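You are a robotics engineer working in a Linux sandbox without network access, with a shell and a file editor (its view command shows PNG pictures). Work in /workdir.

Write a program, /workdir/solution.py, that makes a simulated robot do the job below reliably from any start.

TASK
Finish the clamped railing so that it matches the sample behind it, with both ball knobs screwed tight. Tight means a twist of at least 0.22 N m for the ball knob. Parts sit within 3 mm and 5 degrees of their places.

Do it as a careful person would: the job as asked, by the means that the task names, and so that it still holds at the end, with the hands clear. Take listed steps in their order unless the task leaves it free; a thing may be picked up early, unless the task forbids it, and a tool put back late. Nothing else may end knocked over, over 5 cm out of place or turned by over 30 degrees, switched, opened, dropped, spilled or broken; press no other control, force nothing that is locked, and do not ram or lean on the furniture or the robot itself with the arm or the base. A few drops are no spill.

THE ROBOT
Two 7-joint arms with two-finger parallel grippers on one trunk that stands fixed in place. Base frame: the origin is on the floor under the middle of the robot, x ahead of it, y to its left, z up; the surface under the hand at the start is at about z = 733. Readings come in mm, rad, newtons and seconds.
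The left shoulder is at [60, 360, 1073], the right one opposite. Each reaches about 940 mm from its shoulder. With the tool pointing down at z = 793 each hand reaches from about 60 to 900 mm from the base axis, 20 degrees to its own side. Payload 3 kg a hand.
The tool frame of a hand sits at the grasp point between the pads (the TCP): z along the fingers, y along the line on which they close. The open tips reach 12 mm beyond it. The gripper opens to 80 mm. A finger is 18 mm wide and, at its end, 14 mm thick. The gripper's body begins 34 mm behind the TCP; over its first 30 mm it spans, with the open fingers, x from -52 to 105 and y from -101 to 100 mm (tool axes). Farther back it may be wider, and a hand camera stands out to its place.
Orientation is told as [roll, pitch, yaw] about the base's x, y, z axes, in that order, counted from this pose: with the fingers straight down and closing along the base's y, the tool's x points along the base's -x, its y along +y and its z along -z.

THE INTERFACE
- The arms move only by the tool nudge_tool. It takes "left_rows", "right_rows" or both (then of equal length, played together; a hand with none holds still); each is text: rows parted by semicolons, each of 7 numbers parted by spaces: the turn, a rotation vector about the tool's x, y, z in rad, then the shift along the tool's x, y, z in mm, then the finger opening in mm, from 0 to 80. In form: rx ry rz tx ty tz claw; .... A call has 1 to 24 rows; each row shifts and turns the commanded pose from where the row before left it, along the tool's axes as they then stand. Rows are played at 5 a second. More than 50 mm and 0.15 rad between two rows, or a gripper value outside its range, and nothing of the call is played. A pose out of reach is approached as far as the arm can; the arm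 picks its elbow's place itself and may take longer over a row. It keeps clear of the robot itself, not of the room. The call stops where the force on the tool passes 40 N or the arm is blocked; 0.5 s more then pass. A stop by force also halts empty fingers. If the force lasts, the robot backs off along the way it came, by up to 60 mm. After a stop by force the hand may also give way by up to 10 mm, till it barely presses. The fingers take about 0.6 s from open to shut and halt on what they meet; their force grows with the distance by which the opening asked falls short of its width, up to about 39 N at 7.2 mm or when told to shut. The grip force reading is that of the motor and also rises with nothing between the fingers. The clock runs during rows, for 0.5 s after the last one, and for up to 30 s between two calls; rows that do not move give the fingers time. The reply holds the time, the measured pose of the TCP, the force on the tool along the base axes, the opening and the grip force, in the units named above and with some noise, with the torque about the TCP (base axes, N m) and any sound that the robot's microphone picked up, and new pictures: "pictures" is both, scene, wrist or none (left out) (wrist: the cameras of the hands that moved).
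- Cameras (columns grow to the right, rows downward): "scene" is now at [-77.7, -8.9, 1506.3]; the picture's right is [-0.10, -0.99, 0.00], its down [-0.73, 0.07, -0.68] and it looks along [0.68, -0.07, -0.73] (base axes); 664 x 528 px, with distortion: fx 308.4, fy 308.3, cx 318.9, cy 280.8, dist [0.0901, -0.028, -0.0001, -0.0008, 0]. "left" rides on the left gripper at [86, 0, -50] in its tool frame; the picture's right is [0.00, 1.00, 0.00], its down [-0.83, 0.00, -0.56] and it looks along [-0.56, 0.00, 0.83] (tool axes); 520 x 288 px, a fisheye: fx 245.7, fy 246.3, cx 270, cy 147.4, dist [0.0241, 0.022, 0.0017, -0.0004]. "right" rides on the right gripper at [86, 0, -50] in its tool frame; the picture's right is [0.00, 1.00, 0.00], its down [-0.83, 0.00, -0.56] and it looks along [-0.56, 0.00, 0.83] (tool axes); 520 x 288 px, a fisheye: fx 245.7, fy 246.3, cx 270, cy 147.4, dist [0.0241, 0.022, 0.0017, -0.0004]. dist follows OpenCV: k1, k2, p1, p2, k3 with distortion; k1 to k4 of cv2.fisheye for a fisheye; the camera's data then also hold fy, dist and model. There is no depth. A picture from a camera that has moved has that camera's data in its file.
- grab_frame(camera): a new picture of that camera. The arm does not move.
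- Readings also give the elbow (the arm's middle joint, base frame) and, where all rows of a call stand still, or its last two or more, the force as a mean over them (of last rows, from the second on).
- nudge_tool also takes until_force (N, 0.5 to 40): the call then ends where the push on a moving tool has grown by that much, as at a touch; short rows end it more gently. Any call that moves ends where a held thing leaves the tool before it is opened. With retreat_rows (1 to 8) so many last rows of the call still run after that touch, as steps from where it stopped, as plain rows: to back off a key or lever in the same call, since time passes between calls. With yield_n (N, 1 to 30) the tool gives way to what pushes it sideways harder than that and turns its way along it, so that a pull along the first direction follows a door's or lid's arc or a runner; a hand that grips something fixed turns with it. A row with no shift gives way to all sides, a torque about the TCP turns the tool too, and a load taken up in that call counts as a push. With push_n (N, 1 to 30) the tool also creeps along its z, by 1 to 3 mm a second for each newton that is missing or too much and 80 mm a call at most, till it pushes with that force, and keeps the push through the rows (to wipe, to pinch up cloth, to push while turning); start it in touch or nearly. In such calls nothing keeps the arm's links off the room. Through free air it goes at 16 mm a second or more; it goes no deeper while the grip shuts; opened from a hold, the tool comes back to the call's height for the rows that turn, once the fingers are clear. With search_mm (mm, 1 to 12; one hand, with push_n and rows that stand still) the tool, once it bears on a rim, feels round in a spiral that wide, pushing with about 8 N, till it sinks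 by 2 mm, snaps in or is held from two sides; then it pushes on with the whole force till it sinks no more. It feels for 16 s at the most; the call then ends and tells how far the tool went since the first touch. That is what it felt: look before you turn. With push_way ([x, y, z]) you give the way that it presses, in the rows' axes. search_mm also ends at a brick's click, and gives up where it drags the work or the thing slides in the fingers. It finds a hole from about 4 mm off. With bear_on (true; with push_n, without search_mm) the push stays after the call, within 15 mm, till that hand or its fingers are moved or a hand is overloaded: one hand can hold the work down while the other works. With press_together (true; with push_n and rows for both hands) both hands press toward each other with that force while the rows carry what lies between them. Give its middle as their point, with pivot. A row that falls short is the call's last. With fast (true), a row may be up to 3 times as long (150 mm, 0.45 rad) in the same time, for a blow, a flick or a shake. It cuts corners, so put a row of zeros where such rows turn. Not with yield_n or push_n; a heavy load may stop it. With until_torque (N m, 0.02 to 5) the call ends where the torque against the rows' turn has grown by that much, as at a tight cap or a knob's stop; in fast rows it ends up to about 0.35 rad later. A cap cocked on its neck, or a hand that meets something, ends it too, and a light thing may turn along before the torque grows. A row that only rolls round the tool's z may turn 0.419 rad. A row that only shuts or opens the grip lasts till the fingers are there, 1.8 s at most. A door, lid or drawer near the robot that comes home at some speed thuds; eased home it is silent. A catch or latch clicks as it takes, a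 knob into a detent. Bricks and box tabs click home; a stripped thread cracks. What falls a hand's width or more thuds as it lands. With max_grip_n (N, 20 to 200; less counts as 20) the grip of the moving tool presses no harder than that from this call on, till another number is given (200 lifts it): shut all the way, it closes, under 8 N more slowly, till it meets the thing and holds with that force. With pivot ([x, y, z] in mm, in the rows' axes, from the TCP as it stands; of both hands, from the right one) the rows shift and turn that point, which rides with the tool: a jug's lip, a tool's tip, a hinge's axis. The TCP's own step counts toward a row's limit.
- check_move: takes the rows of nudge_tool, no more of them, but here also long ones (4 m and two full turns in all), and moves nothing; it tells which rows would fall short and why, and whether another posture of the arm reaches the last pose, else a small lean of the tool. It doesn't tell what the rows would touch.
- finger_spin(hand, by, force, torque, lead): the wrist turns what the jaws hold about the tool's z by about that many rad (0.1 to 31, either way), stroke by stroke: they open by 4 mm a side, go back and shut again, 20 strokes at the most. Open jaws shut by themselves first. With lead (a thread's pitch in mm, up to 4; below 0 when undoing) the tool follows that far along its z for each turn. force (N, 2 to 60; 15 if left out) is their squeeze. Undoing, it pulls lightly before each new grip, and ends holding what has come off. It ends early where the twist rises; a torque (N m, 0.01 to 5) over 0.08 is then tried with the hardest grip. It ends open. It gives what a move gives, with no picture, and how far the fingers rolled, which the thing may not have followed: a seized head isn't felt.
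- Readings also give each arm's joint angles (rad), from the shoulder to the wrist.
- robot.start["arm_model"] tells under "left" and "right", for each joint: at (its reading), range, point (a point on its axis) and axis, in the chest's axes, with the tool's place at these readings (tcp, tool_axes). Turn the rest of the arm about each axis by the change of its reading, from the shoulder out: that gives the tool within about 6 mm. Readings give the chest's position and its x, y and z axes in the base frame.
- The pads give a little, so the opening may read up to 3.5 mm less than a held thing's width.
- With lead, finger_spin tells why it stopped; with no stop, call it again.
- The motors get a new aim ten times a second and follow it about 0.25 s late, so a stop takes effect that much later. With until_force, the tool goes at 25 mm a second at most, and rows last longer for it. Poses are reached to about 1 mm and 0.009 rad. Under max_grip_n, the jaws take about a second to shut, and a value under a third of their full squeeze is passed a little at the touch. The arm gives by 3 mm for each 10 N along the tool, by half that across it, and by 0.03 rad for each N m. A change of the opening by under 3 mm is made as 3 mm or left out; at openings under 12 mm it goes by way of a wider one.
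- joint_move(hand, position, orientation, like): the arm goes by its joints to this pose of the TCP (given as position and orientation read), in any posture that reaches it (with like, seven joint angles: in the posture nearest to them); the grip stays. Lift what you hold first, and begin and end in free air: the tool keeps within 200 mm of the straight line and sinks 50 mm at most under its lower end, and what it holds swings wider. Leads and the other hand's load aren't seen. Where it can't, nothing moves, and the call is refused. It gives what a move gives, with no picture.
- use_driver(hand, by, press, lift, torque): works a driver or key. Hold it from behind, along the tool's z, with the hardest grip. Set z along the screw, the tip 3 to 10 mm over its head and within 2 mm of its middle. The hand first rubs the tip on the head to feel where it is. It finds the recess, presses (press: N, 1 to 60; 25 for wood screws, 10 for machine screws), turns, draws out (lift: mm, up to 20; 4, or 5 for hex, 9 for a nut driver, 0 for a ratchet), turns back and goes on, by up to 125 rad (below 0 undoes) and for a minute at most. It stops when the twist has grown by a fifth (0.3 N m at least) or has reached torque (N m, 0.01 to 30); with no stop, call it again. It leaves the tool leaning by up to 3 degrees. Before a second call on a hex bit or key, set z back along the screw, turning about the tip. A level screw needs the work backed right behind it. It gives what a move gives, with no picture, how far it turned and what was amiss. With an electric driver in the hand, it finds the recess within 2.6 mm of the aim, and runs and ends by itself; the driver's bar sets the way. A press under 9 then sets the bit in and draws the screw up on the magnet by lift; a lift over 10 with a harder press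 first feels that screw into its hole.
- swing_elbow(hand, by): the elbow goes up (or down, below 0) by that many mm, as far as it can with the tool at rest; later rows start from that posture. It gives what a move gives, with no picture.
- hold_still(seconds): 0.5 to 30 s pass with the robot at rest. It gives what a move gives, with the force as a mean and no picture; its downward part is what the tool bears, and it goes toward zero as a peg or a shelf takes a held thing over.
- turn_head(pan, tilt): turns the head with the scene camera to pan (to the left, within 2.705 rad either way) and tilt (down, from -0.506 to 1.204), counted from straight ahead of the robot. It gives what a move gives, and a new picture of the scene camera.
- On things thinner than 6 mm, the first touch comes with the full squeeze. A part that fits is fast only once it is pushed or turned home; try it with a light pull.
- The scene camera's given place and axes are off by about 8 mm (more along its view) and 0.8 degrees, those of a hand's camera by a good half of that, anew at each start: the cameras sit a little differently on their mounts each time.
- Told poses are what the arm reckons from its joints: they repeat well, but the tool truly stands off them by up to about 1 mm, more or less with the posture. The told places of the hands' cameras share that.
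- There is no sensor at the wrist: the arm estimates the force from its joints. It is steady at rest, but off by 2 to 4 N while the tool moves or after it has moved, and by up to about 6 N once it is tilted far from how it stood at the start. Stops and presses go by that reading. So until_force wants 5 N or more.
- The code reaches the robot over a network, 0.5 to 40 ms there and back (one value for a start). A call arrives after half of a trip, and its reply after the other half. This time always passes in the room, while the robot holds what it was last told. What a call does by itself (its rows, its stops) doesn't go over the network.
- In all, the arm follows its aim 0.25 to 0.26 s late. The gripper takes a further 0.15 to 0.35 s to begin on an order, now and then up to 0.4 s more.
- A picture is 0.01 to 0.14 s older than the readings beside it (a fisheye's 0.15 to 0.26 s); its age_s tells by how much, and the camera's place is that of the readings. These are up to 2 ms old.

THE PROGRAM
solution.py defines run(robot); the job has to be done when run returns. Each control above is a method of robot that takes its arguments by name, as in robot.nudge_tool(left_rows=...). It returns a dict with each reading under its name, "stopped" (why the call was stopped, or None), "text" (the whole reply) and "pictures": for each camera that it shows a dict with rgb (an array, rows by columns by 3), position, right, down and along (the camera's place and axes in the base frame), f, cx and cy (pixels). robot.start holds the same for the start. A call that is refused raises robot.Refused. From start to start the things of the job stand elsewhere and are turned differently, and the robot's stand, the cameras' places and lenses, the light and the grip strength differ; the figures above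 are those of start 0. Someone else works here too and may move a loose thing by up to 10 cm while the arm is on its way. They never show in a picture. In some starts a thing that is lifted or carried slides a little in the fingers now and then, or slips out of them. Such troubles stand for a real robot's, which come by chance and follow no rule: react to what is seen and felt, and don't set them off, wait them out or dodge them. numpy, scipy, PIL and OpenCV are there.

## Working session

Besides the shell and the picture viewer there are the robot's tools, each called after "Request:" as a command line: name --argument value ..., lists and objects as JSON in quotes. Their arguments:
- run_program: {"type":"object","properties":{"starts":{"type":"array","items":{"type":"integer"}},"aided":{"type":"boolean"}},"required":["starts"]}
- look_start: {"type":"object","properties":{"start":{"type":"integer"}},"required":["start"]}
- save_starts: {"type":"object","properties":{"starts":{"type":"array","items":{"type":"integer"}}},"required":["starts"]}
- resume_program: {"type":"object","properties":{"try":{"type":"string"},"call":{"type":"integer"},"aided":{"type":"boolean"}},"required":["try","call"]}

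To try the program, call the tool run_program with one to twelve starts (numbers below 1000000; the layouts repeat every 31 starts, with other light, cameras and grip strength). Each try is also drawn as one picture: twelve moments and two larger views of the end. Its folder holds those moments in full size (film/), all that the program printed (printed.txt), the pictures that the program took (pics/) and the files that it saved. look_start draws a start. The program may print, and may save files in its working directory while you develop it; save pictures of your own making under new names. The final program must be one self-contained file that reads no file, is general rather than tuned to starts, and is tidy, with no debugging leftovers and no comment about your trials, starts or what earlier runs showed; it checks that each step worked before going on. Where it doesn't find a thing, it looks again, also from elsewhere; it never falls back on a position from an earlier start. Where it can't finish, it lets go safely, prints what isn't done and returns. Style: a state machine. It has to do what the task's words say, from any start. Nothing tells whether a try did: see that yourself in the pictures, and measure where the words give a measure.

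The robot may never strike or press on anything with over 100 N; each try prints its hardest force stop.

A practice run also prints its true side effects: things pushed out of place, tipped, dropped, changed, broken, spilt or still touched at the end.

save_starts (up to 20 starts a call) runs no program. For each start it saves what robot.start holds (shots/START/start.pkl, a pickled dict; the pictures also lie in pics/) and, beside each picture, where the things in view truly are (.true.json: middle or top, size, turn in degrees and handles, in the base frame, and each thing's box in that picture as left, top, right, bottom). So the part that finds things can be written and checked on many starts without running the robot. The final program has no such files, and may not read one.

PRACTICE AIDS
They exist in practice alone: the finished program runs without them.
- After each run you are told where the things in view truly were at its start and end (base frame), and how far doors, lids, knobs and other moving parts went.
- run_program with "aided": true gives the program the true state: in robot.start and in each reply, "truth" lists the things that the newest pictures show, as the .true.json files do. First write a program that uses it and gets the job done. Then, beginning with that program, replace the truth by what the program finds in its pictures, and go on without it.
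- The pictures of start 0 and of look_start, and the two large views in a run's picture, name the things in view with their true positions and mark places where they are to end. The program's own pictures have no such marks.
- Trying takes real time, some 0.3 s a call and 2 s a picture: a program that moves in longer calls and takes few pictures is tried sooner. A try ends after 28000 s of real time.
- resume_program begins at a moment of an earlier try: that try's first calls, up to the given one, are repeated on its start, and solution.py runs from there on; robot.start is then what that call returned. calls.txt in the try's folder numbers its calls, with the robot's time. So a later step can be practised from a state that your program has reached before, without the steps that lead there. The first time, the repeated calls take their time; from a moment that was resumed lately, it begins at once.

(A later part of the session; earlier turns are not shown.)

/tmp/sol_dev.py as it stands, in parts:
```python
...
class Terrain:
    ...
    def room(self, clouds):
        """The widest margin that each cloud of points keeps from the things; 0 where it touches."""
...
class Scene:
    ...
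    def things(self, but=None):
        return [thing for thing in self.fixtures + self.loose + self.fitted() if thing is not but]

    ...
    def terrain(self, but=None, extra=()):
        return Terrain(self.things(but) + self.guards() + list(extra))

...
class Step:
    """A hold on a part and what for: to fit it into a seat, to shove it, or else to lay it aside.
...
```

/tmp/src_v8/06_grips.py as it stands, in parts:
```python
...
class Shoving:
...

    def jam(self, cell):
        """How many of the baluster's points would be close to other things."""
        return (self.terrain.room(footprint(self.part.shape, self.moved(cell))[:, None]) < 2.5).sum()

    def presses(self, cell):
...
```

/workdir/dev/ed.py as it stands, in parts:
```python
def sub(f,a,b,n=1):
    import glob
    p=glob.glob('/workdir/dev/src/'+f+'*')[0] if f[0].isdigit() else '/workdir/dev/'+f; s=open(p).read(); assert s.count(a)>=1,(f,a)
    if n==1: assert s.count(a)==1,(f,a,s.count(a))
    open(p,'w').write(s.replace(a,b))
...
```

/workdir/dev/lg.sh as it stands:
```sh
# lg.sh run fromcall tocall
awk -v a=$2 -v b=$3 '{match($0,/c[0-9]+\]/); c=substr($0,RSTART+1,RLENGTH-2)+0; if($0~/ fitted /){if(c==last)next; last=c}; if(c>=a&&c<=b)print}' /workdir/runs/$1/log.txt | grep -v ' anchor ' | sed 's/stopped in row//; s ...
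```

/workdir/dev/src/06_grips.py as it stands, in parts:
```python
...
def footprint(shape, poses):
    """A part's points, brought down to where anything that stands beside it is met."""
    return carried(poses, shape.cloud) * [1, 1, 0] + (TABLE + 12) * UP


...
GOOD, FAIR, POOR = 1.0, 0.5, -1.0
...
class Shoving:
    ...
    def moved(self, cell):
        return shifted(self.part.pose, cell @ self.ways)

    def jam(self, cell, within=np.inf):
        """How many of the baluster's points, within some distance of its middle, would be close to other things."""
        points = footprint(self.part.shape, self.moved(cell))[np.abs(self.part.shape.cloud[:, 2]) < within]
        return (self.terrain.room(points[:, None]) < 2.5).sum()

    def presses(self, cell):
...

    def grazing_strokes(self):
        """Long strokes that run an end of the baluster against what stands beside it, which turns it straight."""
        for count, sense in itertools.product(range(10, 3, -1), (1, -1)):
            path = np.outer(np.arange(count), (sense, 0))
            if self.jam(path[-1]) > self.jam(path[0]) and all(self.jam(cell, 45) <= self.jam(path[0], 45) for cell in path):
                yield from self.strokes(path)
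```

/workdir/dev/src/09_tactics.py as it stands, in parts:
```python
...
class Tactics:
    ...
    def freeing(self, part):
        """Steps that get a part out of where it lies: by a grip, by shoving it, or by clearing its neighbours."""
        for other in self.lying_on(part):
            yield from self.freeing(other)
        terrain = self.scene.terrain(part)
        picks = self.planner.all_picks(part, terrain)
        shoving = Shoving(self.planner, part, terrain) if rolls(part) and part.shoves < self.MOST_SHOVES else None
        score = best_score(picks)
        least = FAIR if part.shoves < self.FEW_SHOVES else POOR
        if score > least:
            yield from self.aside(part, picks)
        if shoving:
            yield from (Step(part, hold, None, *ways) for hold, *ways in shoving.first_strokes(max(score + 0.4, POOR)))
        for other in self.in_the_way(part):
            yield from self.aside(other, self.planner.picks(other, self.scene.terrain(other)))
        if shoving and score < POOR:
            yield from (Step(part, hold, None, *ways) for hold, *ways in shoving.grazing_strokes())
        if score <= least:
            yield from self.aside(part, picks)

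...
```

```bash
cd /workdir; cat dev/src/07* dev/src/08*
```

```text
# ---------------------------------------------------------------- the robot

FREE_PACE, LOADED_PACE, SLOW_PACE = (40, 0.13), (28, 0.1), (10, 0.05)


class Rig:
    """Keeps the readings and the commanded poses, and turns paths into rows."""
    HIGH = 1140.0

    def __init__(self, robot):
        self.robot, self.readings = robot, dict(robot.start)
        chest = pose(self.readings["chest position"], np.array(self.readings["chest axes"]).T)
        self.arms = {hand: Arm(self.readings["arm_model"][hand], chest) for hand in HANDS}
        self.cameras = {name: Camera(np.repeat([5, 0.009] if name in HANDS else [10, 0.015], 3))
                        for name in HANDS + ("scene",)}
        self.aims = {hand: self.tool(hand) for hand in HANDS}
        self.openings = {hand: min(self.width(hand), 80) for hand in HANDS}
        pictures = self.readings["pictures"]
        self.mounts = {hand: inverse(self.tool(hand)) @ told_pose(pictures[hand]) for hand in HANDS}
        for name, picture in pictures.items():
            self.view(name, picture)

    def call(self, control, **arguments):
        try:
            reply = getattr(self.robot, control)(**arguments)
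        except self.robot.Refused as refusal:
            raise Setback(f"{control} was refused: {refusal}") from None
        self.readings.update(reply)
        return reply

    def tool(self, hand):
        rotation = Rotation.from_euler("xyz", self.readings[f"{hand}_orientation"]).as_matrix()
        return pose(self.readings[f"{hand}_position"], rotation @ TOOL_DOWN)

    def joints(self, hand):
        return np.array(self.readings[f"{hand}_joint angles"], float)

    def width(self, hand):
        return self.readings[f"{hand}_gripper_width"]

    def force(self, hand):
        return np.array(self.readings[f"{hand}_contact_force"], float)

    def other_arm(self, hand):
        """Points along the arm and across the hand that is not this one."""
        other = other_hand(hand)
        across = carried(self.tool(other), np.array([[0, -60, -60], [0, 60, -60], [60, 0, -40]]))
        return np.concatenate([self.arms[other].links(self.joints(other)[None])[0], across])

    def view(self, name, picture):
        boxes = [hand_boxes(self.tool(hand), self.width(hand)) for hand in HANDS]
        for hand in set(HANDS) - {name}:
            arm = self.arms[hand]
            links = arm.links(self.joints(hand)[None])[0]
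            links = np.concatenate([links, np.linspace(arm.shoulder, links[0], 4)[:-1]])
            boxes += [(pose(links), np.full((len(links), 3), 65.0)),
                      (self.tool(hand)[None] @ pose([70, 0, -60]), np.array([[40.0, 18, 28]]))]
        told = self.tool(name) @ self.mounts[name] if name in HANDS else told_pose(picture)
        return View(picture, told, self.cameras[name], joined(*boxes))

    def look(self, name):
        return self.view(name, self.call("grab_frame", camera=name)["pictures"][name])

    def settle_aim(self, hand, aim):
        """The commanded pose cannot be far from the measured one; after a stop it is not known otherwise."""
        tool = self.tool(hand)
        gap = inverse(tool) @ aim
        shift, spin = place(gap), turn_vector(axes(gap))
        believed = np.linalg.norm(shift) < 2.5 and np.linalg.norm(spin) < 0.02
        self.aims[hand] = tool @ pose(np.clip(shift, -0.8, 0.8), turn(np.clip(spin, -0.005, 0.005))) if believed else tool

    def play(self, hand, path, opening=None, **options):
        """Leads the tool through some poses and lets it come to rest; gives why it stopped, if it did."""
        if opening is not None:
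            self.openings[hand] = float(np.clip(opening, 0, 80))
        path = list(path)
        path += [path[-1] if path else self.aims[hand]] * 2
        while path:
            part, path = path[:24], path[24:]
            steps = inverse(np.array([self.aims[hand]] + part[:-1])) @ np.array(part)
            rows = "; ".join(" ".join(f"{x:.5f}" for x in (*spin, *shift, self.openings[hand]))
                             for spin, shift in zip(turn_vector(axes(steps)), place(steps)))
            stopped = self.call("nudge_tool", **{f"{hand}_rows": rows}, **options)["stopped"]
            self.settle_aim(hand, self.tool(hand) if stopped else part[-1])
            if stopped:
                return stopped
        return None

    def glide(self, hand, goal, pace=SLOW_PACE, **options):
        """A straight move; gives why it stopped, if it did."""
        start = self.aims[hand]
        shift, spin = place(goal) - place(start), turn_vector(axes(goal) @ axes(start).T)
        count = int(np.ceil(max(np.linalg.norm(shift) / pace[0], np.linalg.norm(spin) / pace[1], 1)))
        shares = np.arange(1, count + 1)[:, None] / count
        return self.play(hand, pose(place(start) + shares * shift, turn(shares * spin) @ axes(start)), **options)

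    def grip(self, hand, *openings):
        """Moves only the fingers, through these openings."""
        self.openings[hand] = float(np.clip(openings[-1], 0, 80))
        rows = "; ".join(f"0 0 0 0 0 0 {opening:.1f}" for opening in np.clip(openings + openings[-1:] * 3, 0, 80))
        self.call("nudge_tool", **{f"{hand}_rows": rows})

    def holding(self, hand):
        return self.openings[hand] == 0 and self.width(hand) > 7

    def miss(self, hand, goal):
        """How far the tool is from a pose, with 0.01 rad counted as 1 mm."""
        gap = inverse(goal) @ self.tool(hand)
        return max(np.linalg.norm(place(gap)), 100 * np.linalg.norm(turn_vector(axes(gap))))

    def facing(self, hand, goal):
        """A pose high over the table, and the easy posture for it in which the whole arm faces a goal."""
        arm = self.arms[hand]
        high = arm.poses(arm.drawn_in(arm.course(goal), self.HIGH))
        return high, arm.solve(high[None])[0][0]

    def swing(self, hand, goal, joints):
        """Goes by the joints to a pose high over the table."""
        angles = Rotation.from_matrix(axes(goal) @ TOOL_DOWN).as_euler("xyz")
        self.call("joint_move", hand=hand, position=place(goal).tolist(), orientation=angles.tolist(), like=joints.tolist())
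        self.settle_aim(hand, goal)

    def route(self, hand, goal, terrain, load=None, opening=None, start=None):
        cloud = hand_cloud(hand, self.width(hand))
        if opening is not None:
            cloud = np.concatenate([cloud, finger_cloud(opening)])
        if load is not None:
            cloud = np.concatenate([cloud, load])
        tool, joints = start or (self.aims[hand], self.joints(hand))
        return find_route(self.arms[hand], joints, tool, goal, cloud, terrain,
                          self.other_arm(hand), FREE_PACE if load is None else LOADED_PACE)

    def reaches(self, hand, stops, terrain, load=None, opening=None, start=None):
        """Whether there is a route to the first of some poses, and the arm can go straight on through the others."""
        arm = self.arms[hand]
        last_stretch = arm.poses(steps_along(arm.course(np.array(stops)), *SLOW_PACE))
        if not terrain.room(carried(last_stretch, body_cloud(hand))).all():
            return False
        path = self.route(hand, stops[0], terrain, load, opening, start)
        if path is None:
            return False
        postures = arm.follow(start[1] if start else self.joints(hand), np.concatenate([path, last_stretch]))
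        return postures is not None and (terrain.link_room(arm.links(postures)) > LINK_GAP).all()

    def travel(self, hand, goal, terrain, load=None, opening=None):
        """Takes the hand, and the points of its load, to a pose through free air; False if there is no way."""
        path = self.route(hand, goal, terrain, load, opening)
        if path is None:
            return False
        stopped = self.play(hand, path, opening)
        if not stopped and 2 < self.miss(hand, goal) < 40:
            stopped = self.glide(hand, goal)
        if stopped or self.miss(hand, goal) > 4:
            raise Setback(f"the {hand} hand did not get there: {stopped or 'it fell short'}")
        return True

    def rest_pose(self, hand):
        arm = self.arms[hand]
        side = np.sign(arm.shoulder[1])
        return arm.poses(np.array([arm.shoulder[0] + 330, arm.shoulder[1] + side * 230, self.HIGH, 0, 0, side * 0.3]))

    def park(self, hand, terrain):
        """Takes a hand to its side of the table, and the arm to an easy posture."""
        rest, arm = self.rest_pose(hand), self.arms[hand]
        easy = arm.solve(rest[None])[0][0]
        if self.miss(hand, rest) > 5 and not self.travel(hand, rest, terrain, opening=80):
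            high = arm.course(self.aims[hand])
            high[:3] = arm.drawn_in(high, 1180)[:3]
            self.glide(hand, shifted(self.aims[hand], 60 * UP), until_force=15)
            self.glide(hand, arm.poses(high), LOADED_PACE)
        if np.abs(self.joints(hand) - easy).max() > 0.25 and place(self.tool(hand))[2] > self.HIGH - 40:
            self.swing(hand, rest, easy)
        if self.miss(hand, rest) > 30:
            raise Setback(f"the {hand} hand did not get back to its side")

    def viewpoints(self, hand, points, distance, terrain, boxes, merit):
        """Tool poses from which a hand's camera sees some points, best first; merit(cameras) adds to their scores."""
        arm, target = self.arms[hand], points.mean(0)
        leans = [(0, 0)] + [size * yawed(a)[:2, 0] for size in (0.3, 0.6) for a in np.arange(6) * np.pi / 3]
        course = np.array([[0, 0, 0, *lean, yaw] for lean in leans for yaw in np.arange(12) * np.pi / 6])
        rotations = axes(arm.poses(course))
        sight = rotations @ unit(np.array([-0.46, 0, 0.89]))
        ranges = distance * np.array([1, 1.25, 1.55, 1.9])[:, None, None]
        tools = pose(target - ranges * sight - rotations @ place(HAND_CAMERA), rotations).reshape(-1, 4, 4)
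        tools = tools[(place(tools)[:, 0] > 300) & (terrain.room(carried(tools, hand_cloud(hand, 80)[::2])) >= 20)
                      & (place(tools)[:, 2] > TABLE + 90)]
        if len(tools):
            joints, slack = arm.solve(tools)
            links = arm.links(joints)
            tools = tools[(slack > 0.15) & (terrain.link_room(links) > 25) & clear_of_arm(links, tools, self.other_arm(hand))]
        if not len(tools):
            return tools
        cameras = tools @ HAND_CAMERA
        x, y, z = np.moveaxis(carried(inverse(cameras), points), -1, 0)
        seen = (np.abs(np.arctan2(x, np.hypot(y, z))) < 0.85) & (np.abs(np.arctan2(y, z) + 0.08) < 0.43)
        seen &= ~hidden(place(cameras)[:, None], points, boxes)
        score = 4 * seen.mean(1) - 1.5 * np.log(np.linalg.norm(place(cameras) - target, axis=1) / distance)
        score -= 0.5 * angle_between(tools[:, :3, 2], -UP)
        score -= np.linalg.norm((arm.course(tools) - arm.course(self.aims[hand])) * [1, 1, 1, 200, 200, 150], axis=1) / 900
        return tools[np.argsort(-score - merit(cameras))]

    def look_at(self, hand, points, distance, terrain, boxes, merit):
        """A picture of some points by a hand's camera, or None if the hand finds no place for it."""
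        for tool in self.viewpoints(hand, points, distance, terrain, boxes, merit)[:6]:
            if self.travel(hand, tool, terrain, opening=80):
                return self.look(hand)
        return None
# ---------------------------------------------------------------- what is known of the table

def guard(low, high, at=pose()):
    """A block of space to keep out of."""
    return Thing(Shape("guard", [block(low, high, "other", 100)]), at)


class Scene:
    """Finds and keeps the poses of the frame, the fixed things round it and the parts."""

    def __init__(self, rig):
        self.rig, self.frame, self.surveyed = rig, None, False
        self.fixtures, self.loose, self.seats = [], [], []

    def fitted(self):
        return [seat.part for seat in self.seats if seat.part]

    def things(self, but=None):
        return [thing for thing in self.fixtures + self.loose + self.fitted() if thing is not but]

    def take(self, part):
        """Notes that a part has left the table or its seat."""
        self.loose = [other for other in self.loose if other is not part]
        for seat in self.seats:
            if seat.part is part:
                seat.part, seat.emptied = None, True

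    def missing(self):
        """The shapes of the parts that are neither fitted nor known to lie somewhere."""
        shapes = [seat.shape for seat in self.seats if not seat.part]
        for part in self.loose:
            shapes.remove(part.shape)
        return shapes

    def open_seats(self):
        """The empty seats whose turn it is."""
        empty = [seat for seat in self.seats if not seat.part]
        return [seat for seat in empty if seat.stage == empty[0].stage]

    def guards(self):
        """Wherever something may stand that has not been found yet."""
        if self.frame is None:
            return [guard((350, -800, TABLE), (1150, 800, TABLE + 320))]
        zones = [((-450, -400, -36), (450, -120, 290)), ((-700, -120, -36), (700, 400, 30)),
                 ((-700, -120, -36), (-250, 400, 160)), ((250, -120, -36), (700, 400, 160))]
        return [guard(*zone, self.frame) for zone in zones if not self.surveyed]

    def terrain(self, but=None, extra=()):
        return Terrain(self.things(but) + self.guards() + list(extra))

    def park(self):
        terrain = self.terrain()
        for hand in HANDS:
            self.rig.park(hand, terrain)

    def locate(self):
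        """Finds the frame with the head's camera, turning the head if it has to."""
        pan, tilt = self.rig.readings["head pan, tilt"]
        for turn_by in (0, -0.3, 0.3, -0.6, 0.6):
            if turn_by:
                self.rig.call("turn_head", pan=pan + turn_by, tilt=tilt)
            view = self.rig.look("scene")
            self.frame = find_frame(view)
            if self.frame is not None:
                self.fixtures = [Thing(FRAME, self.frame)]
                return
        raise Setback("the frame is not in sight")

    def tour(self, hand, targets, varied=False):
        """Pictures of sets of points, given in the frame's axes, each from some distance."""
        terrain, boxes, views = self.terrain(), solids(self.things()), []

        def novelty(cameras):
            target = points.mean(0)
            apart = [angle_between(place(cameras) - target, view.eye - target)
                     + 0.5 * np.linalg.norm(turn_vector(axes(cameras) @ axes(view.pose).T), axis=1) for view in views]
            return 2 * np.minimum(np.min(apart, axis=0), 1.3) if varied and views else 0

        for local, distance in targets:
            points = carried(self.frame, local)
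            view = self.rig.look_at(hand, points, distance, terrain, boxes, novelty)
            views += [view] if view else []
        return views

    def side_view(self, hand, thing, boxes, axis):
        """A picture of a thing against a plain background, and along an axis if that can be had."""
        others, cloud = self.things(thing), thing.shape.cloud
        points = carried(thing.pose, cloud[::max(1, len(cloud) // 30)])
        alike = solids(others, thing.shape.colours[-1])

        def clarity(cameras):
            plain = ~backed(place(cameras)[:, None], points, alike, 3)
            return 3 * plain.mean(1) + 2 * np.abs(unit(place(cameras) - place(thing.pose)) @ axis)

        return self.rig.look_at(hand, points, 260, self.terrain(thing, [thing]), joined(solids(others), boxes), clarity)

    def table_views(self, close_ups=False, distance=330):
        """Pictures of the whole table by all cameras; with close_ups, also of the frame's holes from several sides."""
        holes = grid(SLOT_X, [0], [2])
        whole = np.concatenate([holes, grid([-POST_X, POST_X], [0], [STUD_TOP])])
        zones = [((0, 100, 200, 300), (-48, -90, -160)), ((250, 370, 490), (-120, 20, 160)), ((0, 120, 240), (50, 150, 280))]
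        views = [self.rig.look("scene")]
        for hand, side in zip(HANDS, (1, -1)):
            if close_ups:
                views += self.tour(hand, [(whole, 330), (holes, 200), (holes, 280), (holes, 240)], varied=True)
            views += self.tour(hand, [(grid(side * np.array(xs), ys, [-20]), distance) for xs, ys in zones])
            self.rig.park(hand, self.terrain())
        return views

    def calibrate(self, views):
        """Fits the frame and the mounts of the cameras to each other."""
        fit = fit_shape(FRAME, self.frame, views, [], level_prior(TABLE + FRAME_FOOT, give=0.5),
                        (30, 22, 16, 12, 8, 6, 4, 2.5, 2), list(self.rig.cameras.values()))
        if fit.support < 0.55:
            for camera in self.rig.cameras.values():
                camera.adjust(np.zeros(6))
            raise Setback("the cameras do not agree on where the frame is")
        self.frame = self.fixtures[0].pose = fit.pose

    def read_pattern(self, views):
        """Finds the sample and learns from it which baluster goes where."""
        sample = find_sample(views, self.frame)
        if sample is None:
            raise Setback("the sample is not in sight")
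        boxes = solids(self.fixtures)
        pattern = read_sample(views, sample, boxes)
        for hand in HANDS:
            if pattern is None:
                points = carried(inverse(self.frame) @ sample, grid(SLOT_X, [0], [30, 120]))
                views = views + self.tour(hand, [(points, 300), (points, 380)], varied=True)
                self.rig.park(hand, self.terrain())
                pattern = read_sample(views, sample, boxes)
        if pattern is None:
            raise Setback("the sample's balusters cannot be made out")
        self.seats = railing_seats(pattern)
        self.fixtures += [Thing(SAMPLE, sample)] + [Thing(s.shape, sample @ s.local) for s in self.seats if s.stage == 0]

    def take_stock(self, views):
        """Finds the loose parts anew, with the racks that are not known yet; a part that has not moved keeps its record."""
        for seat in self.seats:
            if seat.part and self.gone(seat.part, views):
                seat.part, seat.tight = None, False
        earlier, self.loose = self.loose, []
        racks = [shape for shape in (LONG_RACK, SHORT_RACK) if all(thing.shape is not shape for thing in self.fixtures)]
        for thing in find_parts(views, self.frame, self.things(), self.missing() + racks):
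            same = [old for old in earlier if old.shape is thing.shape and np.linalg.norm(place(old.pose - thing.pose)) < 8]
            (self.fixtures if thing.shape in racks else self.loose).append(replace(same[0], pose=thing.pose) if same else thing)
        self.surveyed = self.surveyed or not self.missing()

    def gone(self, thing, views):
        """Whether views that have a thing's place in sight do not show it there."""
        found = [find_edges(view, thing.shape, thing.pose, self.things(thing), 4) for view in views]
        shown = sum((edges.weights > 0.3).sum() for edges in found)
        due = sum(((edges.weights > 0.3) | edges.due).sum() for edges in found)
        return due > 0.3 * len(outline(thing.shape, np.array([300.0, 0, 300]))[0]) and shown < 0.35 * due

    def refit(self, part, views, reaches=(8, 5, 3, 2), swing=0.03):
        """Corrects a loose part's pose by new views; False if they do not show it about there."""
        def prior(at):
            spin = turn_vector(axes(aligning(part.shape, part.pose, at)))
            return np.append(spin / [0.01, 0.01, swing], (at[2, 3] - part.pose[2, 3]) / 0.3)

        fit = fit_shape(part.shape, part.pose, views, self.things(part), prior, reaches)
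        if trusted(fit) and fit.error < 3:
            part.pose = fit.pose
        return trusted(fit)

    def anchor(self, views, held=None):
        """Takes out what each view is off by, so that it shows the frame where the frame is."""
        others = self.things(self.fixtures[0]) + [held] * bool(held)
        for view in views:
            fit = fit_shape(FRAME, self.frame, [view], others, near_prior(self.frame, 1.0, 0.002), (5, 3, 2))
            if trusted(fit):
                view.told = self.frame @ inverse(fit.pose) @ view.told
        return views
```

```bash
cd /workdir; ls runs | tail -30; ls runs/027_start25; bash dev/lg.sh 027_start25 0 200 170 | head -80; cat dev/t65.py dev/t66.py
```

```text
025_start22
025_start23
025_start25
025_start27
025_start29
025_start8
026_start1
026_start12
026_start13
026_start16
026_start19
026_start20
026_start24
026_start25
026_start27
026_start28
026_start30
026_start8
027_start12
027_start25
027_start27
027_start31
027_start32
027_start34
027_start35
027_start50
027_start56
027_start58
027_start87
027_start89
calls.txt
film
film.png
log.txt
pics
printed.txt
solution.py
[0s c0] STUDY
[83s c40] fit#0 calibrate FRAME [4, 5, 6, 7, 8, 9, 10, 11, 12, 13, 14, 15, 16, 17, 18] sup 0.86 n 3477 err 0.3 moved [13.8 -4.3 0.3] 14.9
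[83s c40] cpu 20
[83s c40] CHOOSE
[83s c41] PICK top rail [699.5 -34.1 746.2] r(0,0,t-0)o60s1.7 
[108s c43] fit#1 refit RAIL [20] sup 0.98 n 123 err 2.6 moved [-0.4 -0.8 -0. ] 1.1
[112s c45] fit#2 refit RAIL [20, 21] sup 0.98 n 180 err 1.9 moved [-0.4 -1.1 -0.2] 1.8
[122s c51] fit#3 fitted RAIL [22] sup 0.75 n 3 err 1.5 moved [-0.1 -0. 0.2] 1.8
[122s c51] CARRY
[125s c52] LAY_DOWN top rail [698.9 -35.8 840.6] r(0,0,t-0)o71s2.4 
[125s c53] fit#4 fitted RAIL [23] sup 1.00 n 28 err 1.5 moved [-0.2 0.1 -0.4] 1.0
[128s c55] right {'until_force': 8} -> 8: FORCE [531.9 61.1 748. ] F [-0.5 2.1 -2.5] w 45.9 
[128s c55] lower -> -0.2
[135s c59] fit#5 refit RAIL [24] sup 1.00 n 126 err 2.5 moved [1.7 1.9 0. ] 3.3
[135s c59] CHOOSE
[140s c61] cpu 37
[140s c61] SHOVE brown baluster [855.4 -21.9 748.5] r(37,29,t-2)o0s-0.2 (array([18.7, -4.3, 0. ]), array([11.7, -2.7, 0. ]))
[178s c64] fit#6 refit VASE [26] sup 0.82 n 117 err 0.4 moved [-0.1 -0.1 -0. ] 0.3
[182s c66] fit#7 refit VASE [26, 27] sup 0.79 n 208 err 0.3 moved [-0.2 -0.3 -0. ] 0.4
[183s c67] q [0.19, 1.16, 0.25, 1.17, -0.13, 0.34, -3.35] solve [0.29, 1.14, 0.12, 1.17, 0.13, 0.34, -3.5]
[185s c68] glide [842.6 -56.8 774.3] at [842.6 -56.5 774.1] F [-2. 1.6 1.6]
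[187s c69] right {'until_force': 8} -> 9: FORCE [844.1 -57.2 770.1] F [-0.7 0.4 1.9] w 0.0 
[187s c69] glide [842.6 -56.8 758.3] at [844.1 -57.2 770.1] F [-0.7 0.4 1.9]
[194s c72] fit#8 refit VASE [28] sup 0.84 n 122 err 0.4 moved [17.1 -4.3 -0. ] 23.6
[194s c72] CHOOSE
[204s c75] cpu 53
[204s c75] PICK brown baluster [613.5 11.6 748.9] l(71,30,t0)o40s1.0 seat 
[238s c77] fit#9 refit VASE [30] sup 0.95 n 131 err 0.3 moved [ 0.3 -0.3 -0. ] 0.7
[242s c79] fit#10 refit VASE [30, 31] sup 0.91 n 221 err 0.3 moved [-0.4 -0. -0.1] 0.8
[252s c85] fit#11 fitted VASE [32] sup 1.00 n 69 err 0.9 moved [-0.9 -0.4 0.2] 2.5
[252s c85] CARRY
[261s c87] FIT brown baluster [612.4 10.9 843. ] l(71,30,t-1)o50s1.8 seat 
[264s c90] fit#14 fitted VASE [33, 34] sup 0.87 n 115 err 0.3 moved [-0.4 0.6 -0.4] 1.0
[267s c92] lower -> -0.4
[267s c92] RELEASE
[274s c97] fit#17 confirm VASE [35, 36] sup 0.88 n 92 err 0.8 moved [ 0.3 0.5 -0.2] 0.9
[274s c97] CHOOSE
[287s c102] cpu 109
[287s c102] PICK brown baluster [728.9 305.2 749.8] l(-31,0,t-0)o57s2.6 
[291s c104] fit#18 refit VASE [38] sup 0.96 n 99 err 0.5 moved [-2.1 -0.7 -0. ] 2.5
[295s c106] fit#19 refit VASE [38, 39] sup 0.98 n 200 err 0.3 moved [ 0.8 1.1 -0.2] 1.8
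[307s c112] fit#20 fitted VASE [40] sup 0.98 n 56 err 0.5 moved [ 0.7 -0. -0.4] 3.8
[307s c112] CARRY
[313s c113] LAY_DOWN brown baluster [727.9 305.5 844.6] l(-31,0,t0)o57s2.4 
[313s c114] fit#21 fitted VASE [41] sup 1.00 n 57 err 0.5 moved [ 0.3 0.1 -0. ] 1.2
[318s c116] left {'until_force': 8} -> 8: FORCE [558.2 316.4 751.7] F [-1.8 -1.9 -1.2] w 32.3 
[318s c116] lower -> 0.5
[325s c120] fit#22 refit VASE [42] sup 0.96 n 106 err 0.4 moved [-1.2 0. -0.1] 1.5
[325s c120] CHOOSE
[329s c122] cpu 53
[329s c122] PICK brown baluster [530. 300.8 749. ] r(71,45,t0)o50s2.0 seat 
[370s c125] fit#23 refit VASE [44] sup 0.93 n 139 err 0.3 moved [ 0.7 0.5 -0. ] 1.0
[374s c127] fit#24 refit VASE [44, 45] sup 0.97 n 282 err 0.3 moved [ 0.1 -0. -0.2] 0.4
[386s c133] fit#25 fitted VASE [46] sup 1.00 n 108 err 0.5 moved [-0.6 -0. -1.3] 1.6
[386s c133] CARRY
[400s c136] FIT brown baluster [530.8 301.4 842.4] r(71,45,t0)o50s2.4 seat 
[404s c139] fit#28 fitted VASE [47, 48] sup 0.82 n 105 err 0.4 moved [-1.1 -0.6 -0.8] 2.7
[408s c141] lower -> -0.9
[408s c141] RELEASE
[416s c146] fit#31 confirm VASE [49, 50] sup 0.90 n 104 err 0.6 moved [-0.3 -0.4 0.2] 0.8
[416s c146] CHOOSE
[427s c149] cpu 111
[427s c149] PICK teal baluster [ 830.1 -410.2 827.8] r(71,90,t0)o50s2.6 seat 
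[460s c151] fit#32 refit BOBBIN [52] sup 0.90 n 70 err 0.6 moved [ 0.6 0.6 -0. ] 0.8
[465s c153] fit#33 refit BOBBIN [52, 53] sup 0.95 n 153 err 0.4 moved [-0.1 0.1 -0.1] 0.4
[477s c159] fit#34 fitted BOBBIN [54] sup 0.97 n 86 err 0.9 moved [ 0.9 -0.3 0.7] 1.6
[477s c159] CARRY
[486s c161] FIT teal baluster [ 830.7 -409.5 922.4] r(71,90,t0)o50s2.4 seat 
[491s c164] fit#37 fitted BOBBIN [55, 56] sup 0.91 n 196 err 0.4 moved [-1.5 -0.8 1. ] 2.4
[495s c166] lower -> -0.5
[495s c166] RELEASE
[503s c171] fit#40 confirm BOBBIN [57, 58] sup 0.92 n 198 err 0.4 moved [ 0. -0.9 -0.4] 1.0
[503s c171] CHOOSE
[512s c174] cpu 73
[512s c174] PICK teal baluster [ 760.3 -410.2 827.6] r(71,75,t-0)o50s2.3 seat 
[546s c176] fit#41 refit BOBBIN [60] sup 0.91 n 84 err 0.5 moved [ 0.3 1.1 -0. ] 1.2
[551s c178] fit#42 refit BOBBIN [60, 61] sup 0.97 n 190 err 0.4 moved [ 0.4 -0.2 -0.1] 0.9
[562s c183] right {} -> 5: the held thing left the tool [ 759.5 -408.8 974.4] F [-1.3 0.4 -1.6] w 0.0 
[562s c183] SETBACK the teal baluster did not come up: 5: the held thing left the tool
[562s c183] BACK_OFF
from S import *
# shove map around a given pose: layout x y axisyaw r0 r1 d0 d1
s=int(sys.argv[1]); j=offline_job(s); sc,rig=j.scene,j.rig
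for h in HANDS: teleport(j,h,rig.rest_pose(h))
part=Thing(VASE,resting(VASE,float(sys.argv[2]),float(sys.argv[3]),np.radians(float(sys.argv[4])+180),True)); sc.loose=[part]; T=sc.terrain(part)
S_=Shoving(j.planner,part,T); print(part.pose[:3,2],place(part.pose),S_.ways,S_.jam((0,0)))
f=lambda p:(str(int(np.clip(p*2+4,0,9))) if p>-9 else 'x')
for r in range(int(sys.argv[5]),int(sys.argv[6])):
    line=''
    for d in range(int(sys.argv[7]),int(sys.argv[8])):
        if S_.jam((d,r))>S_.jam((0,0)): line+=' .    '; continue
        k=best_score(j.planner.picks(Thing(VASE,S_.moved((d,r))),T))
        line+=''.join(f(S_.along(np.array([(d,r),(d+a,r+b)]))[1].max()) for a,b in((1,0),(0,-1),(0,1)))+('/'+f(k)+' ' if k>-9 else '   ')
    print(f'{r:3d}',line)
from S import *
# next step from a given pose: layout x y axisyaw
s=int(sys.argv[1]); j=offline_job(s); sc,rig=j.scene,j.rig
for h in HANDS: teleport(j,h,rig.rest_pose(h))
a=list(map(float,sys.argv[2:]))
for x,y,w in zip(a[::3],a[1::3],a[2::3]):
    part=Thing(VASE,resting(VASE,x,y,np.radians(w+180),True)); sc.loose=[part]; T=sc.terrain(); t0=time.time()
    S_=Shoving(j.planner,part,sc.terrain(part)); p=next(S_.paths(POOR),None)
    print((x,y,w),'jam',S_.jam((0,0)),'path',None if p is None else ' '.join(f'{a},{b}' for a,b in p),'%.0fs'%(time.time()-t0))
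    st=next((st for st in j.tactics.freeing(part) if j.feasible(st,T)),None)
    print('   ',st and (gs(st.hold),st.shift),'%.0fs'%(time.time()-t0),flush=True)
```

```bash
cd /workdir; ls runs/027_start25/film runs/027_start25/pics | head -30; ls shots | head -50; ls runs/027_start25/pics | grep -E "^0(6|7)" 
```

```text
runs/027_start25/film:
00_0s.png
01_18s.png
02_48s.png
03_83s.png
04_122s.png
05_175s.png
06_238s.png
07_287s.png
08_365s.png
09_485s.png
10_575s.png
11_655s.png

runs/027_start25/pics:
000_left.json
000_left.png
000_right.json
000_right.png
000_scene.json
000_scene.png
006_scene.json
006_scene.png
007_scene.json
007_scene.png
009_left.json
009_left.png
012_left.json
012_left.png
014_left.json
0
1
10
11
12
13
14
15
16
17
18
19
2
20
21
22
23
24
25
26
27
28
29
3
30
4
5
6
7
8
9
065_right.json
065_right.png
067_right.json
067_right.png
074_right.json
074_right.png
077_scene.json
077_scene.png
```

```bash
cd /workdir; python3 -c "
from PIL import Image
ims=[Image.open('runs/027_start25/pics/'+n).convert('RGB') for n in ['065_right.png','074_right.png']]
s=Image.open('runs/027_start25/pics/007_scene.png').convert('RGB')
W=Image.new('RGB',(1040+664,1152//2+576//1))
W.paste(ims[0].resize((1040,576)),(0,0)); W.paste(ims[1].resize((1040,576)),(0,576)); W.paste(s,(1040,0))
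W.save('dev/a.png')"
```

```text
(no output)
```

View /workdir/dev/a.png

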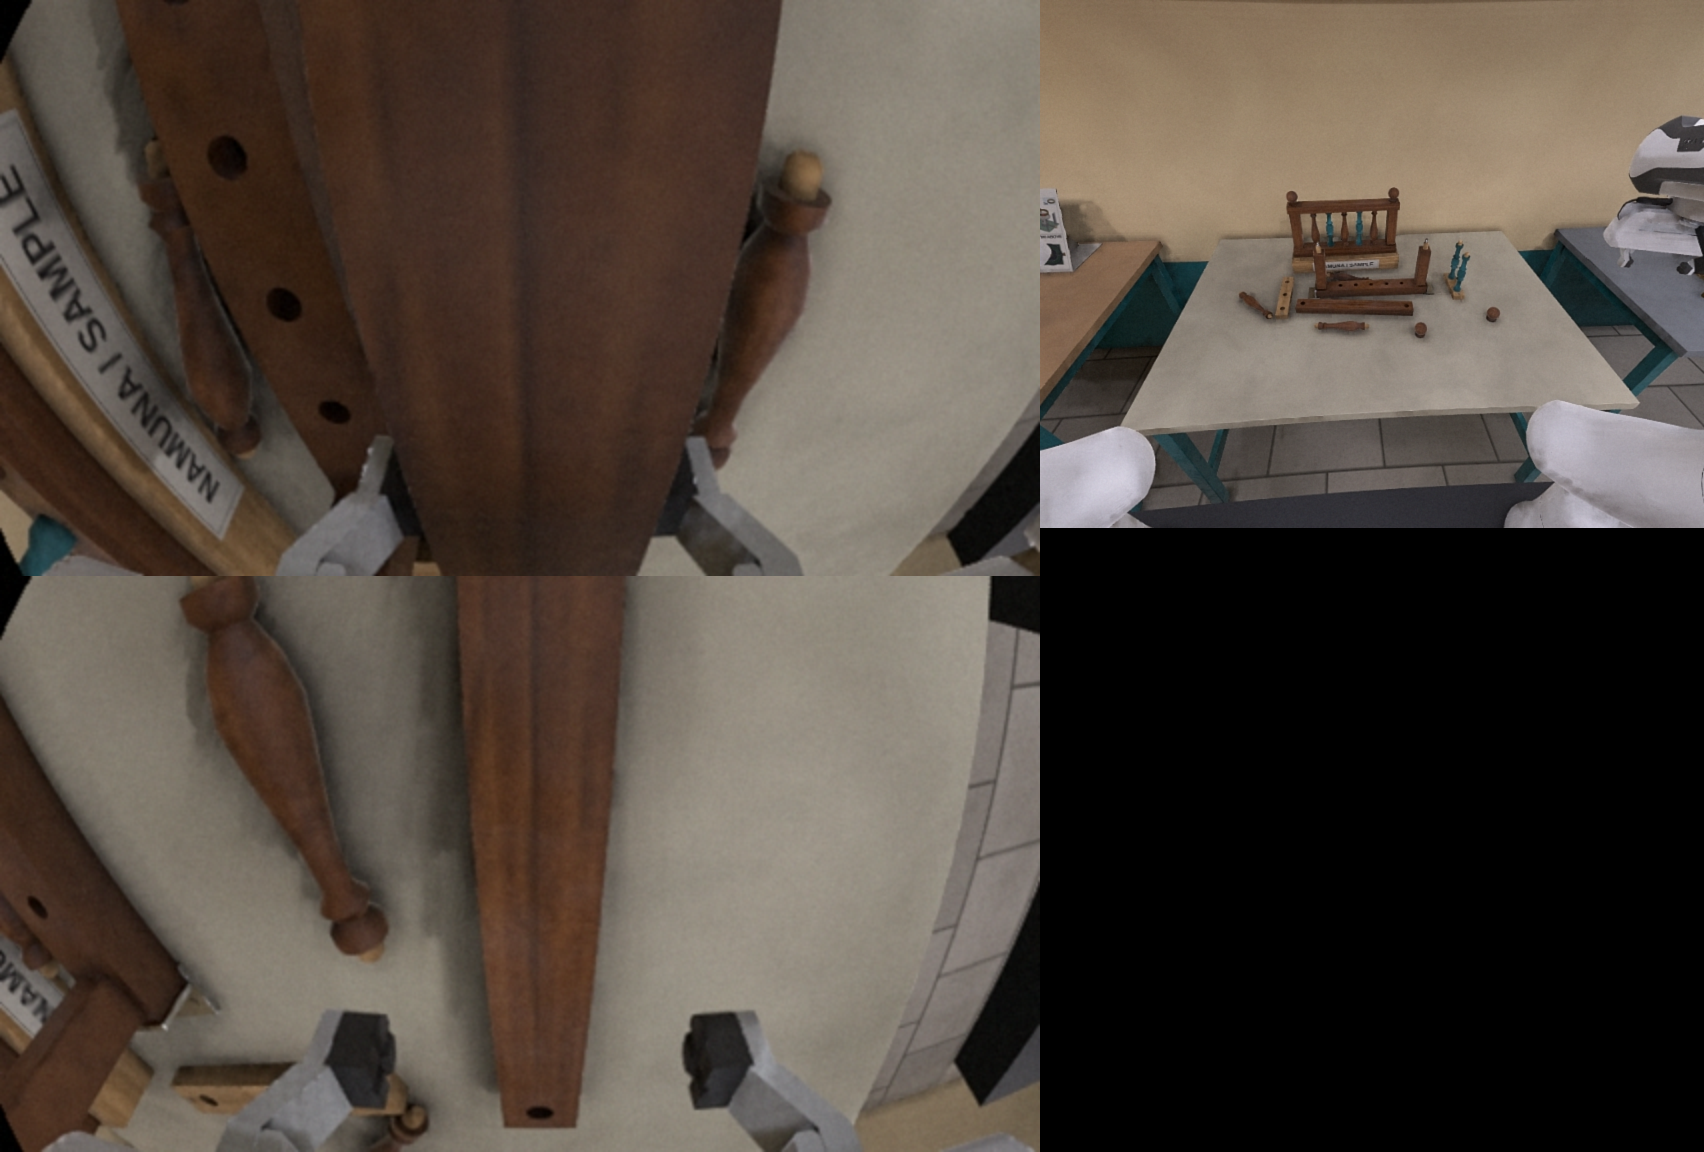

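```bash
cd /workdir/dev; cp -r src /tmp/src_v9; python3 - <<'E'
from ed import *
import re
p='src/06_grips.py'; s=open(p).read()
i=s.index('\n    def grazing_strokes')
s=s[:i]
s=s.replace('''    def jam(self, cell, within=np.inf):
        """How many of the baluster's points, within some distance of its middle, would be close to other things."""
        points = footprint(self.part.shape, self.moved(cell))[np.abs(self.part.shape.cloud[:, 2]) < within]
        return (self.terrain.room(points[:, None]) < 2.5).sum()
''','''    def jam(self, cell):
        """How many of the baluster's points would be close to other things."""
        return (self.terrain.room(footprint(self.part.shape, self.moved(cell))[:, None]) < 2.5).sum()
''')
open(p,'w').write(s)
sub('09','''        if shoving and score < POOR:
            yield from (Step(part, hold, None, *ways) for hold, *ways in shoving.grazing_strokes())
''','')
E
tail -12 src/06_grips.py; cat src/01* src/02*
```

```text
                start = shifted(self.tools[k], cells[0] @ self.ways * (press.track >= 10))
                yield (Hold(HANDS[h], press, self.part.pose, start, press.width, scores[h, k]),
                       path[1:] * [1, 1 + press.lead] @ self.ways, path[-1] @ self.ways)

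    def first_strokes(self, least):
        """The strokes with which a way to a better place can begin, the best ways and the longest strokes first."""
        tried = set()
        for path in itertools.islice(self.paths(least), 12):
            for count in range(min(len(path), 9), 1, -1):
                if path[:count].tobytes() not in tried:
                    tried.add(path[:count].tobytes())
                    yield from self.strokes(path[:count])
"""Finish a clamped railing so that it matches the sample behind it.

The robot finds the frame, calibrates its cameras on it, reads the order of the balusters from the
sample and finds the loose parts. Each part is then picked and taken to its place. A part that no
grip takes there directly is first laid down where one does. Lengths are mm, angles rad, and poses
4 x 4 matrices in the base frame.
"""
import heapq
import itertools
from dataclasses import dataclass, field, replace

import cv2
import numpy as np
from scipy.spatial import ConvexHull
from scipy.spatial.transform import Rotation

HANDS = ("left", "right")
TABLE = 733.0
UP = np.array([0.0, 0.0, 1.0])
TOOL_DOWN = np.diag([-1.0, 1.0, -1.0])


class Setback(Exception):
    """A step did not work; the job goes on from a new look at the table."""


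def other_hand(hand):
    return HANDS[hand == "left"]


# ---------------------------------------------------------------- geometry

def unit(v):
    return v / (np.linalg.norm(v, axis=-1, keepdims=True) + 1e-12)


def turn(vector):
    vector = np.asarray(vector, float)
    return Rotation.from_rotvec(vector.reshape(-1, 3)).as_matrix().reshape(vector.shape + (3,))


def turn_vector(matrix):
    return Rotation.from_matrix(matrix.reshape(-1, 3, 3)).as_rotvec().reshape(matrix.shape[:-1])


def yawed(angle):
    return turn(np.multiply.outer(angle, UP))


def wrapped(angle):
    return (angle + np.pi) % (2 * np.pi) - np.pi


def angle_between(a, b):
    return np.arctan2(np.linalg.norm(np.cross(a, b), axis=-1), np.sum(a * b, axis=-1))


def shortest_turn(a, b):
    """The rotation vector that takes direction a to direction b."""
    return unit(np.cross(a, b)) * angle_between(a, b)[..., None]


def pose(position=(0, 0, 0), rotation=np.eye(3)):
    position = np.asarray(position, float)
    out = np.zeros(np.broadcast_shapes(position.shape[:-1], rotation.shape[:-2]) + (4, 4))
    out[..., :3, :3], out[..., :3, 3], out[..., 3, 3] = rotation, position, 1
    return out


def place(poses):
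    return poses[..., :3, 3]


def axes(poses):
    return poses[..., :3, :3]


def inverse(poses):
    return np.linalg.inv(poses)


def shifted(poses, offset):
    return pose(place(poses) + offset, axes(poses))


def carried(poses, points):
    """Points given in the axes of one or many poses, in the outer frame."""
    return points @ np.swapaxes(axes(poses), -1, -2) + place(poses)[..., None, :]


def grid(*ranges):
    return np.stack(np.meshgrid(*ranges, indexing="ij"), -1).reshape(-1, len(ranges)).astype(float)


def ramp(value, low, high):
    return np.clip((value - low) / (high - low), 0, 1)
# ---------------------------------------------------------------- shapes of the things

class Piece:
    """A convex solid of one colour, with points along its edges and the two faces that meet there."""

    def __init__(self, corners, colour, spacing):
        self.corners, self.colour = corners, colour
        self.low, self.high = corners.min(0), corners.max(0)
        hull = ConvexHull(corners)
        self.planes = np.unique(hull.equations.round(5), axis=0)
        rows = []
        for face, (normal, others) in enumerate(zip(hull.equations[:, :3], hull.neighbors)):
            for side, other in enumerate(others):
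                if other > face and normal @ hull.equations[other, :3] < 0.9999:
                    a, b = corners[np.delete(hull.simplices[face], side)]
                    count = max(1, round(np.linalg.norm(b - a) / spacing))
                    for share in (np.arange(count) + 0.5) / count:
                        rows.append([a + share * (b - a), unit(b - a), normal, hull.equations[other, :3]])
        self.edges = np.array(rows)


def block(low, high, colour, spacing=6.0):
    return Piece(grid(*zip(low, high)), colour, spacing)


def turned(profile, colour, x=0.0, z=0.0):
    """A solid of revolution about the z axis from (height, radius) pairs."""
    ring = np.linspace(0, 2 * np.pi, 20, endpoint=False)
    corners = [[x + 1.006 * r * np.cos(a), 1.006 * r * np.sin(a), z + s] for s, r in profile for a in ring]
    return Piece(np.array(corners), colour, 3.5)


def mirrored(profile):
    return [(-s, r) for s, r in profile]


class Shape:
    """A union of convex pieces; holes are (x, y, z, radius) in faces that look along z."""

    def __init__(self, name, pieces, holes=(), round_=False):
        self.name, self.pieces, self.round = name, pieces, round_
        self.holes = np.array(holes, float).reshape(-1, 4)
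        self.edges = np.concatenate([p.edges for p in pieces])
        self.edge_colours = np.concatenate([[p.colour] * len(p.edges) for p in pieces])
        points = np.concatenate([p.corners for p in pieces] + [self.edges[:, 0]])
        self.skin = points[np.unique(np.round(points / 5), axis=0, return_index=True)[1]]
        self.cloud = points[np.unique(np.round(points / 12), axis=0, return_index=True)[1]]
        self.middles = pose([(p.low + p.high) / 2 for p in pieces])
        self.halves = np.array([(p.high - p.low) / 2 for p in pieces])
        self.colours = np.array([p.colour for p in pieces])


TENON = [(75, 7), (86, 7), (89, 4.5)]


def baluster(name, colour, both_ends, between):
    ends = [turned(TENON, "pale"), turned(mirrored(TENON), "pale")]
    runs = both_ends + [mirrored(run) for run in both_ends] + between
    return Shape(name, ends + [turned(run, colour) for run in runs], round_=True)


VASE = baluster("brown baluster", "brown", [[(61, 8.3), (68.5, 12.8), (75, 12.9)]], [
    [(-61, 8.3), (-50, 13.1), (-40, 15.5), (-31, 16.7), (-15, 14.8), (0, 12.2), (15, 9.7)],
    [(15, 9.7), (27, 7.9)], [(27, 7.9), (47, 7.1)], [(47, 7.1), (55, 11.5), (61, 8.3)]])
BOBBIN = baluster("teal baluster", "teal", [[(16, 9), (22, 13.1), (28, 7.9)], [(28, 7.9), (55, 7.9)], [(55, 7.9), (67, 13), (75, 13)]],
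                  [[(-16, 9), (-8, 13.8), (8, 13.8), (16, 9)]])
BALUSTERS = (VASE, BOBBIN)
BALL = [(0.5 + 19.6 * np.sin(a), 19.6 * np.cos(a)) for a in np.radians(np.arange(-63, 82, 18))] + [(20, 0.5)]
KNOB = Shape("ball knob", [turned(BALL, "brown"), turned([(-28, 15.9), (-24, 15.9), (-17, 9.5)], "brown")], round_=True)
KNOB_BASE = 28.0

POST_X, SLOT_X = 178.0, 56.0 * np.arange(-2, 3)
FRAME_FOOT, POST_TOP, STUD_TOP = 36.0, 150.0, 188.0
RAIL = Shape("top rail", [block((-200, -23, -13), (200, 23, 13), "brown")],
             holes=[(x, 0, 13, 8.5) for x in (-POST_X, POST_X)])


def frame_pieces():
    """Bottom rail and posts, with the origin in the mouth of the middle hole and x along the rail."""
    return [block((-200, -25, -FRAME_FOOT), (200, 25, 0), "brown")] + [
        block((x - 17, -17, 0), (x + 17, 17, POST_TOP), "brown") for x in (-POST_X, POST_X)]


FRAME = Shape("frame", frame_pieces() + [piece for x in (-POST_X, POST_X) for piece in (
    turned([(POST_TOP, 8), (171, 8), (174, 5.5)], "pale", x),
    turned([(174, 4), (STUD_TOP, 4)], "steel", x),
    block((x + np.sign(x) * 22 - 4, -28, -FRAME_FOOT), (x + np.sign(x) * 22 + 4, 28, -2), "steel"),
    block((x + np.sign(x) * 34 - 22, -32, -FRAME_FOOT), (x + np.sign(x) * 34 + 22, 32, 4 - FRAME_FOOT), "steel"))],
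    holes=[(x, 0, 0, 7.2) for x in SLOT_X])
SAMPLE_FOOT = 94.0
SAMPLE = Shape("sample", frame_pieces() + [
    block((-200, -23, POST_TOP), (200, 23, 176), "brown"),
    block((-210, -50, -SAMPLE_FOOT), (210, 50, -FRAME_FOOT), "pale"),
    block((-130, -17, 0), (130, 17, POST_TOP), "other")]
    + [turned(BALL, "brown", x, 176 + KNOB_BASE) for x in (-POST_X, POST_X)])
LONG_RACK = Shape("rack", [block((-100, -20, -10), (100, 20, 10), "pale")])
SHORT_RACK = Shape("rack", [block((-65, -20, -10), (65, 20, 10), "pale")])


@dataclass(eq=False)
class Thing:
    shape: Shape
    pose: np.ndarray
    laid: bool = False
    doubted: bool = False
    shoves: int = 0
    troubles: int = 0


LYING = {VASE: (16.0, -0.04), BOBBIN: (14.0, 0.0), KNOB: (20.0, 0.19)}
STANDING = {BOBBIN: 95.0, KNOB: KNOB_BASE, RAIL: 13.0, LONG_RACK: 10.0, SHORT_RACK: 10.0}


def resting(shape, x, y, yaw, lying):
    """Poses of a thing at rest on the table."""
    height, rise = LYING[shape] if lying else (STANDING[shape], 1.0)
    return pose(np.stack(np.broadcast_arrays(x, y, TABLE + height), -1), yawed(yaw) @ turn([0, -np.arccos(rise), 0]))


@dataclass(eq=False)
class Seat:
    """A part's place in the frame's axes, how high over it the part first touches, and when its turn comes."""
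    shape: Shape
    local: np.ndarray
    entry: float
    stage: int
    part: Thing = None
    tight: bool = False
    emptied: bool = False


def railing_seats(pattern):
    """The seats for a pattern of (shape, foot down), in the order of work: vases first, from the posts inward."""
    slots = sorted(zip(SLOT_X, pattern), key=lambda slot: (slot[1][0] is not VASE, -abs(slot[0])))
    return ([Seat(shape, pose([x, 0, 75], turn([0 if foot_down else np.pi, 0, 0])), 14, 0) for x, (shape, foot_down) in slots]
            + [Seat(RAIL, pose([0, 0, POST_TOP + 13]), STUD_TOP - POST_TOP, 1)]
            + [Seat(KNOB, pose([x, 0, POST_TOP + 26 + KNOB_BASE]), 12, 2) for x in (-POST_X, POST_X)])


def aligning(shape, at, goal):
    """The least rigid motion that brings a part to a pose; a round part may end spun about its axis."""
    spin = shortest_turn(at[:3, 2], goal[:3, 2]) if shape.round else turn_vector(axes(goal) @ axes(at).T)
    return pose(place(goal), turn(spin)) @ pose(-place(at))


def apart(shape, at, goal):
    """The farthest that any point of a part is from where it would be at another pose."""
    points = carried(at, shape.cloud)
    return np.linalg.norm(carried(aligning(shape, at, goal), points) - points, axis=1).max()


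def solids(things, colour=None):
    """The boxes round the pieces of some things, or round those of one colour, as poses and half sizes."""
    chosen = [(t, (t.shape.colours == colour) | (colour is None)) for t in things]
    return (np.concatenate([t.pose @ t.shape.middles[own] for t, own in chosen] + [np.zeros((0, 4, 4))]),
            np.concatenate([t.shape.halves[own] for t, own in chosen] + [np.zeros((0, 3))]))


def joined(*boxes):
    return tuple(np.concatenate(part) for part in zip(*boxes))


def hidden(eyes, points, boxes, margin=1.0):
    """Which lines of sight from the eyes to the points pass through one of the boxes."""
    eyes, points = np.broadcast_arrays(eyes, points)
    back, half = inverse(boxes[0]), boxes[1][:, None] + margin
    start = carried(back, eyes.reshape(-1, 3))
    way = carried(back, points.reshape(-1, 3)) - start
    way[np.abs(way) < 1e-9] = 1e-9
    a, b = (-half - start) / way, (half - start) / way
    enter, leave = np.minimum(a, b).max(-1), np.maximum(a, b).min(-1)
    return ((enter < leave) & (enter < 1) & (leave > 0)).any(0).reshape(points.shape[:-1])


def backed(eyes, points, boxes, margin=1.0):
    """Which lines of sight go on from the points to one of the boxes."""
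    return hidden(points, points + 800 * unit(points - eyes), boxes, margin)


# ---------------------------------------------------------------- shape of a hand, in tool axes

HAND_CAMERA = pose([86, 0, -51], np.array([[0, 1, 0], [-0.827, 0, -0.562], [-0.562, 0, 0.827]]).T)
HAND_BODY = np.array([[(-32, -102, -100), (32, 102, -34)], [(-52, -16, -85), (-26, 16, -48)],
                      [(32, -14, -85), (106, 14, -34)], [(-48, -55, -165), (48, 55, -100)]], float)


def box_skin(low, high, spacing):
    points = grid(*[np.linspace(a, b, int(np.ceil((b - a) / spacing)) + 1) for a, b in zip(low, high)])
    return points[(np.isclose(points, low) | np.isclose(points, high))[:, :2].any(1) | np.isclose(points[:, 2], high[2])]


def tapered(points):
    """The housing narrows toward the fingers and toward its ends."""
    x, y, z = points.T
    return np.stack([x * (0.67 + ramp(-z, 34, 100) * (0.33 - 0.2 * (y / 102) ** 2)), y * (0.95 + 0.05 * ramp(-z, 34, 50)), z], 1)


BODY_CLOUD = np.concatenate([tapered(box_skin(*HAND_BODY[0], 13))]
                            + [box_skin(low, high, step) for (low, high), step in zip(HAND_BODY[1:], (16, 15, 25))])
# The wrist's handle and the gripper's lead stand out on opposite sides; the hands are mirror images.
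BUMPS = {hand: np.concatenate([box_skin((-39, 55, -145), (39, 96, -104), 18), box_skin((-10, -100, -116), (10, -55, -100), 23)])
         * [1, side, 1] for hand, side in zip(HANDS, (1, -1))}


def finger_cloud(opening):
    rings = [(12, 9, 14), (2, 9, 14), (-8, 9.5, 16), (-20, 10, 21), (-34, 10.5, 26)]
    return np.array([[x * width, side * (opening / 2 + y * thick), z] for z, width, thick in rings
                     for x in (-1, 0, 1) for y in (0, 0.5, 1) for side in (-1, 1)])


def body_cloud(hand):
    return np.concatenate([BODY_CLOUD, BUMPS[hand]])


def hand_cloud(hand, opening):
    return np.concatenate([finger_cloud(opening), body_cloud(hand)])


def hand_boxes(tool, opening):
    """What a hand hides from a camera: the fingers and the body."""
    middles = [(0, side * (opening / 2 + y), z) for side in (-1, 1) for y, z in ((7, 0), (14, -23))] + [(0, 0, -67)]
    halves = [(10, 8, 13), (11, 15, 11)] * 2 + [(32, 102, 33)]
    return tool @ pose(middles), np.array(halves, float)
```

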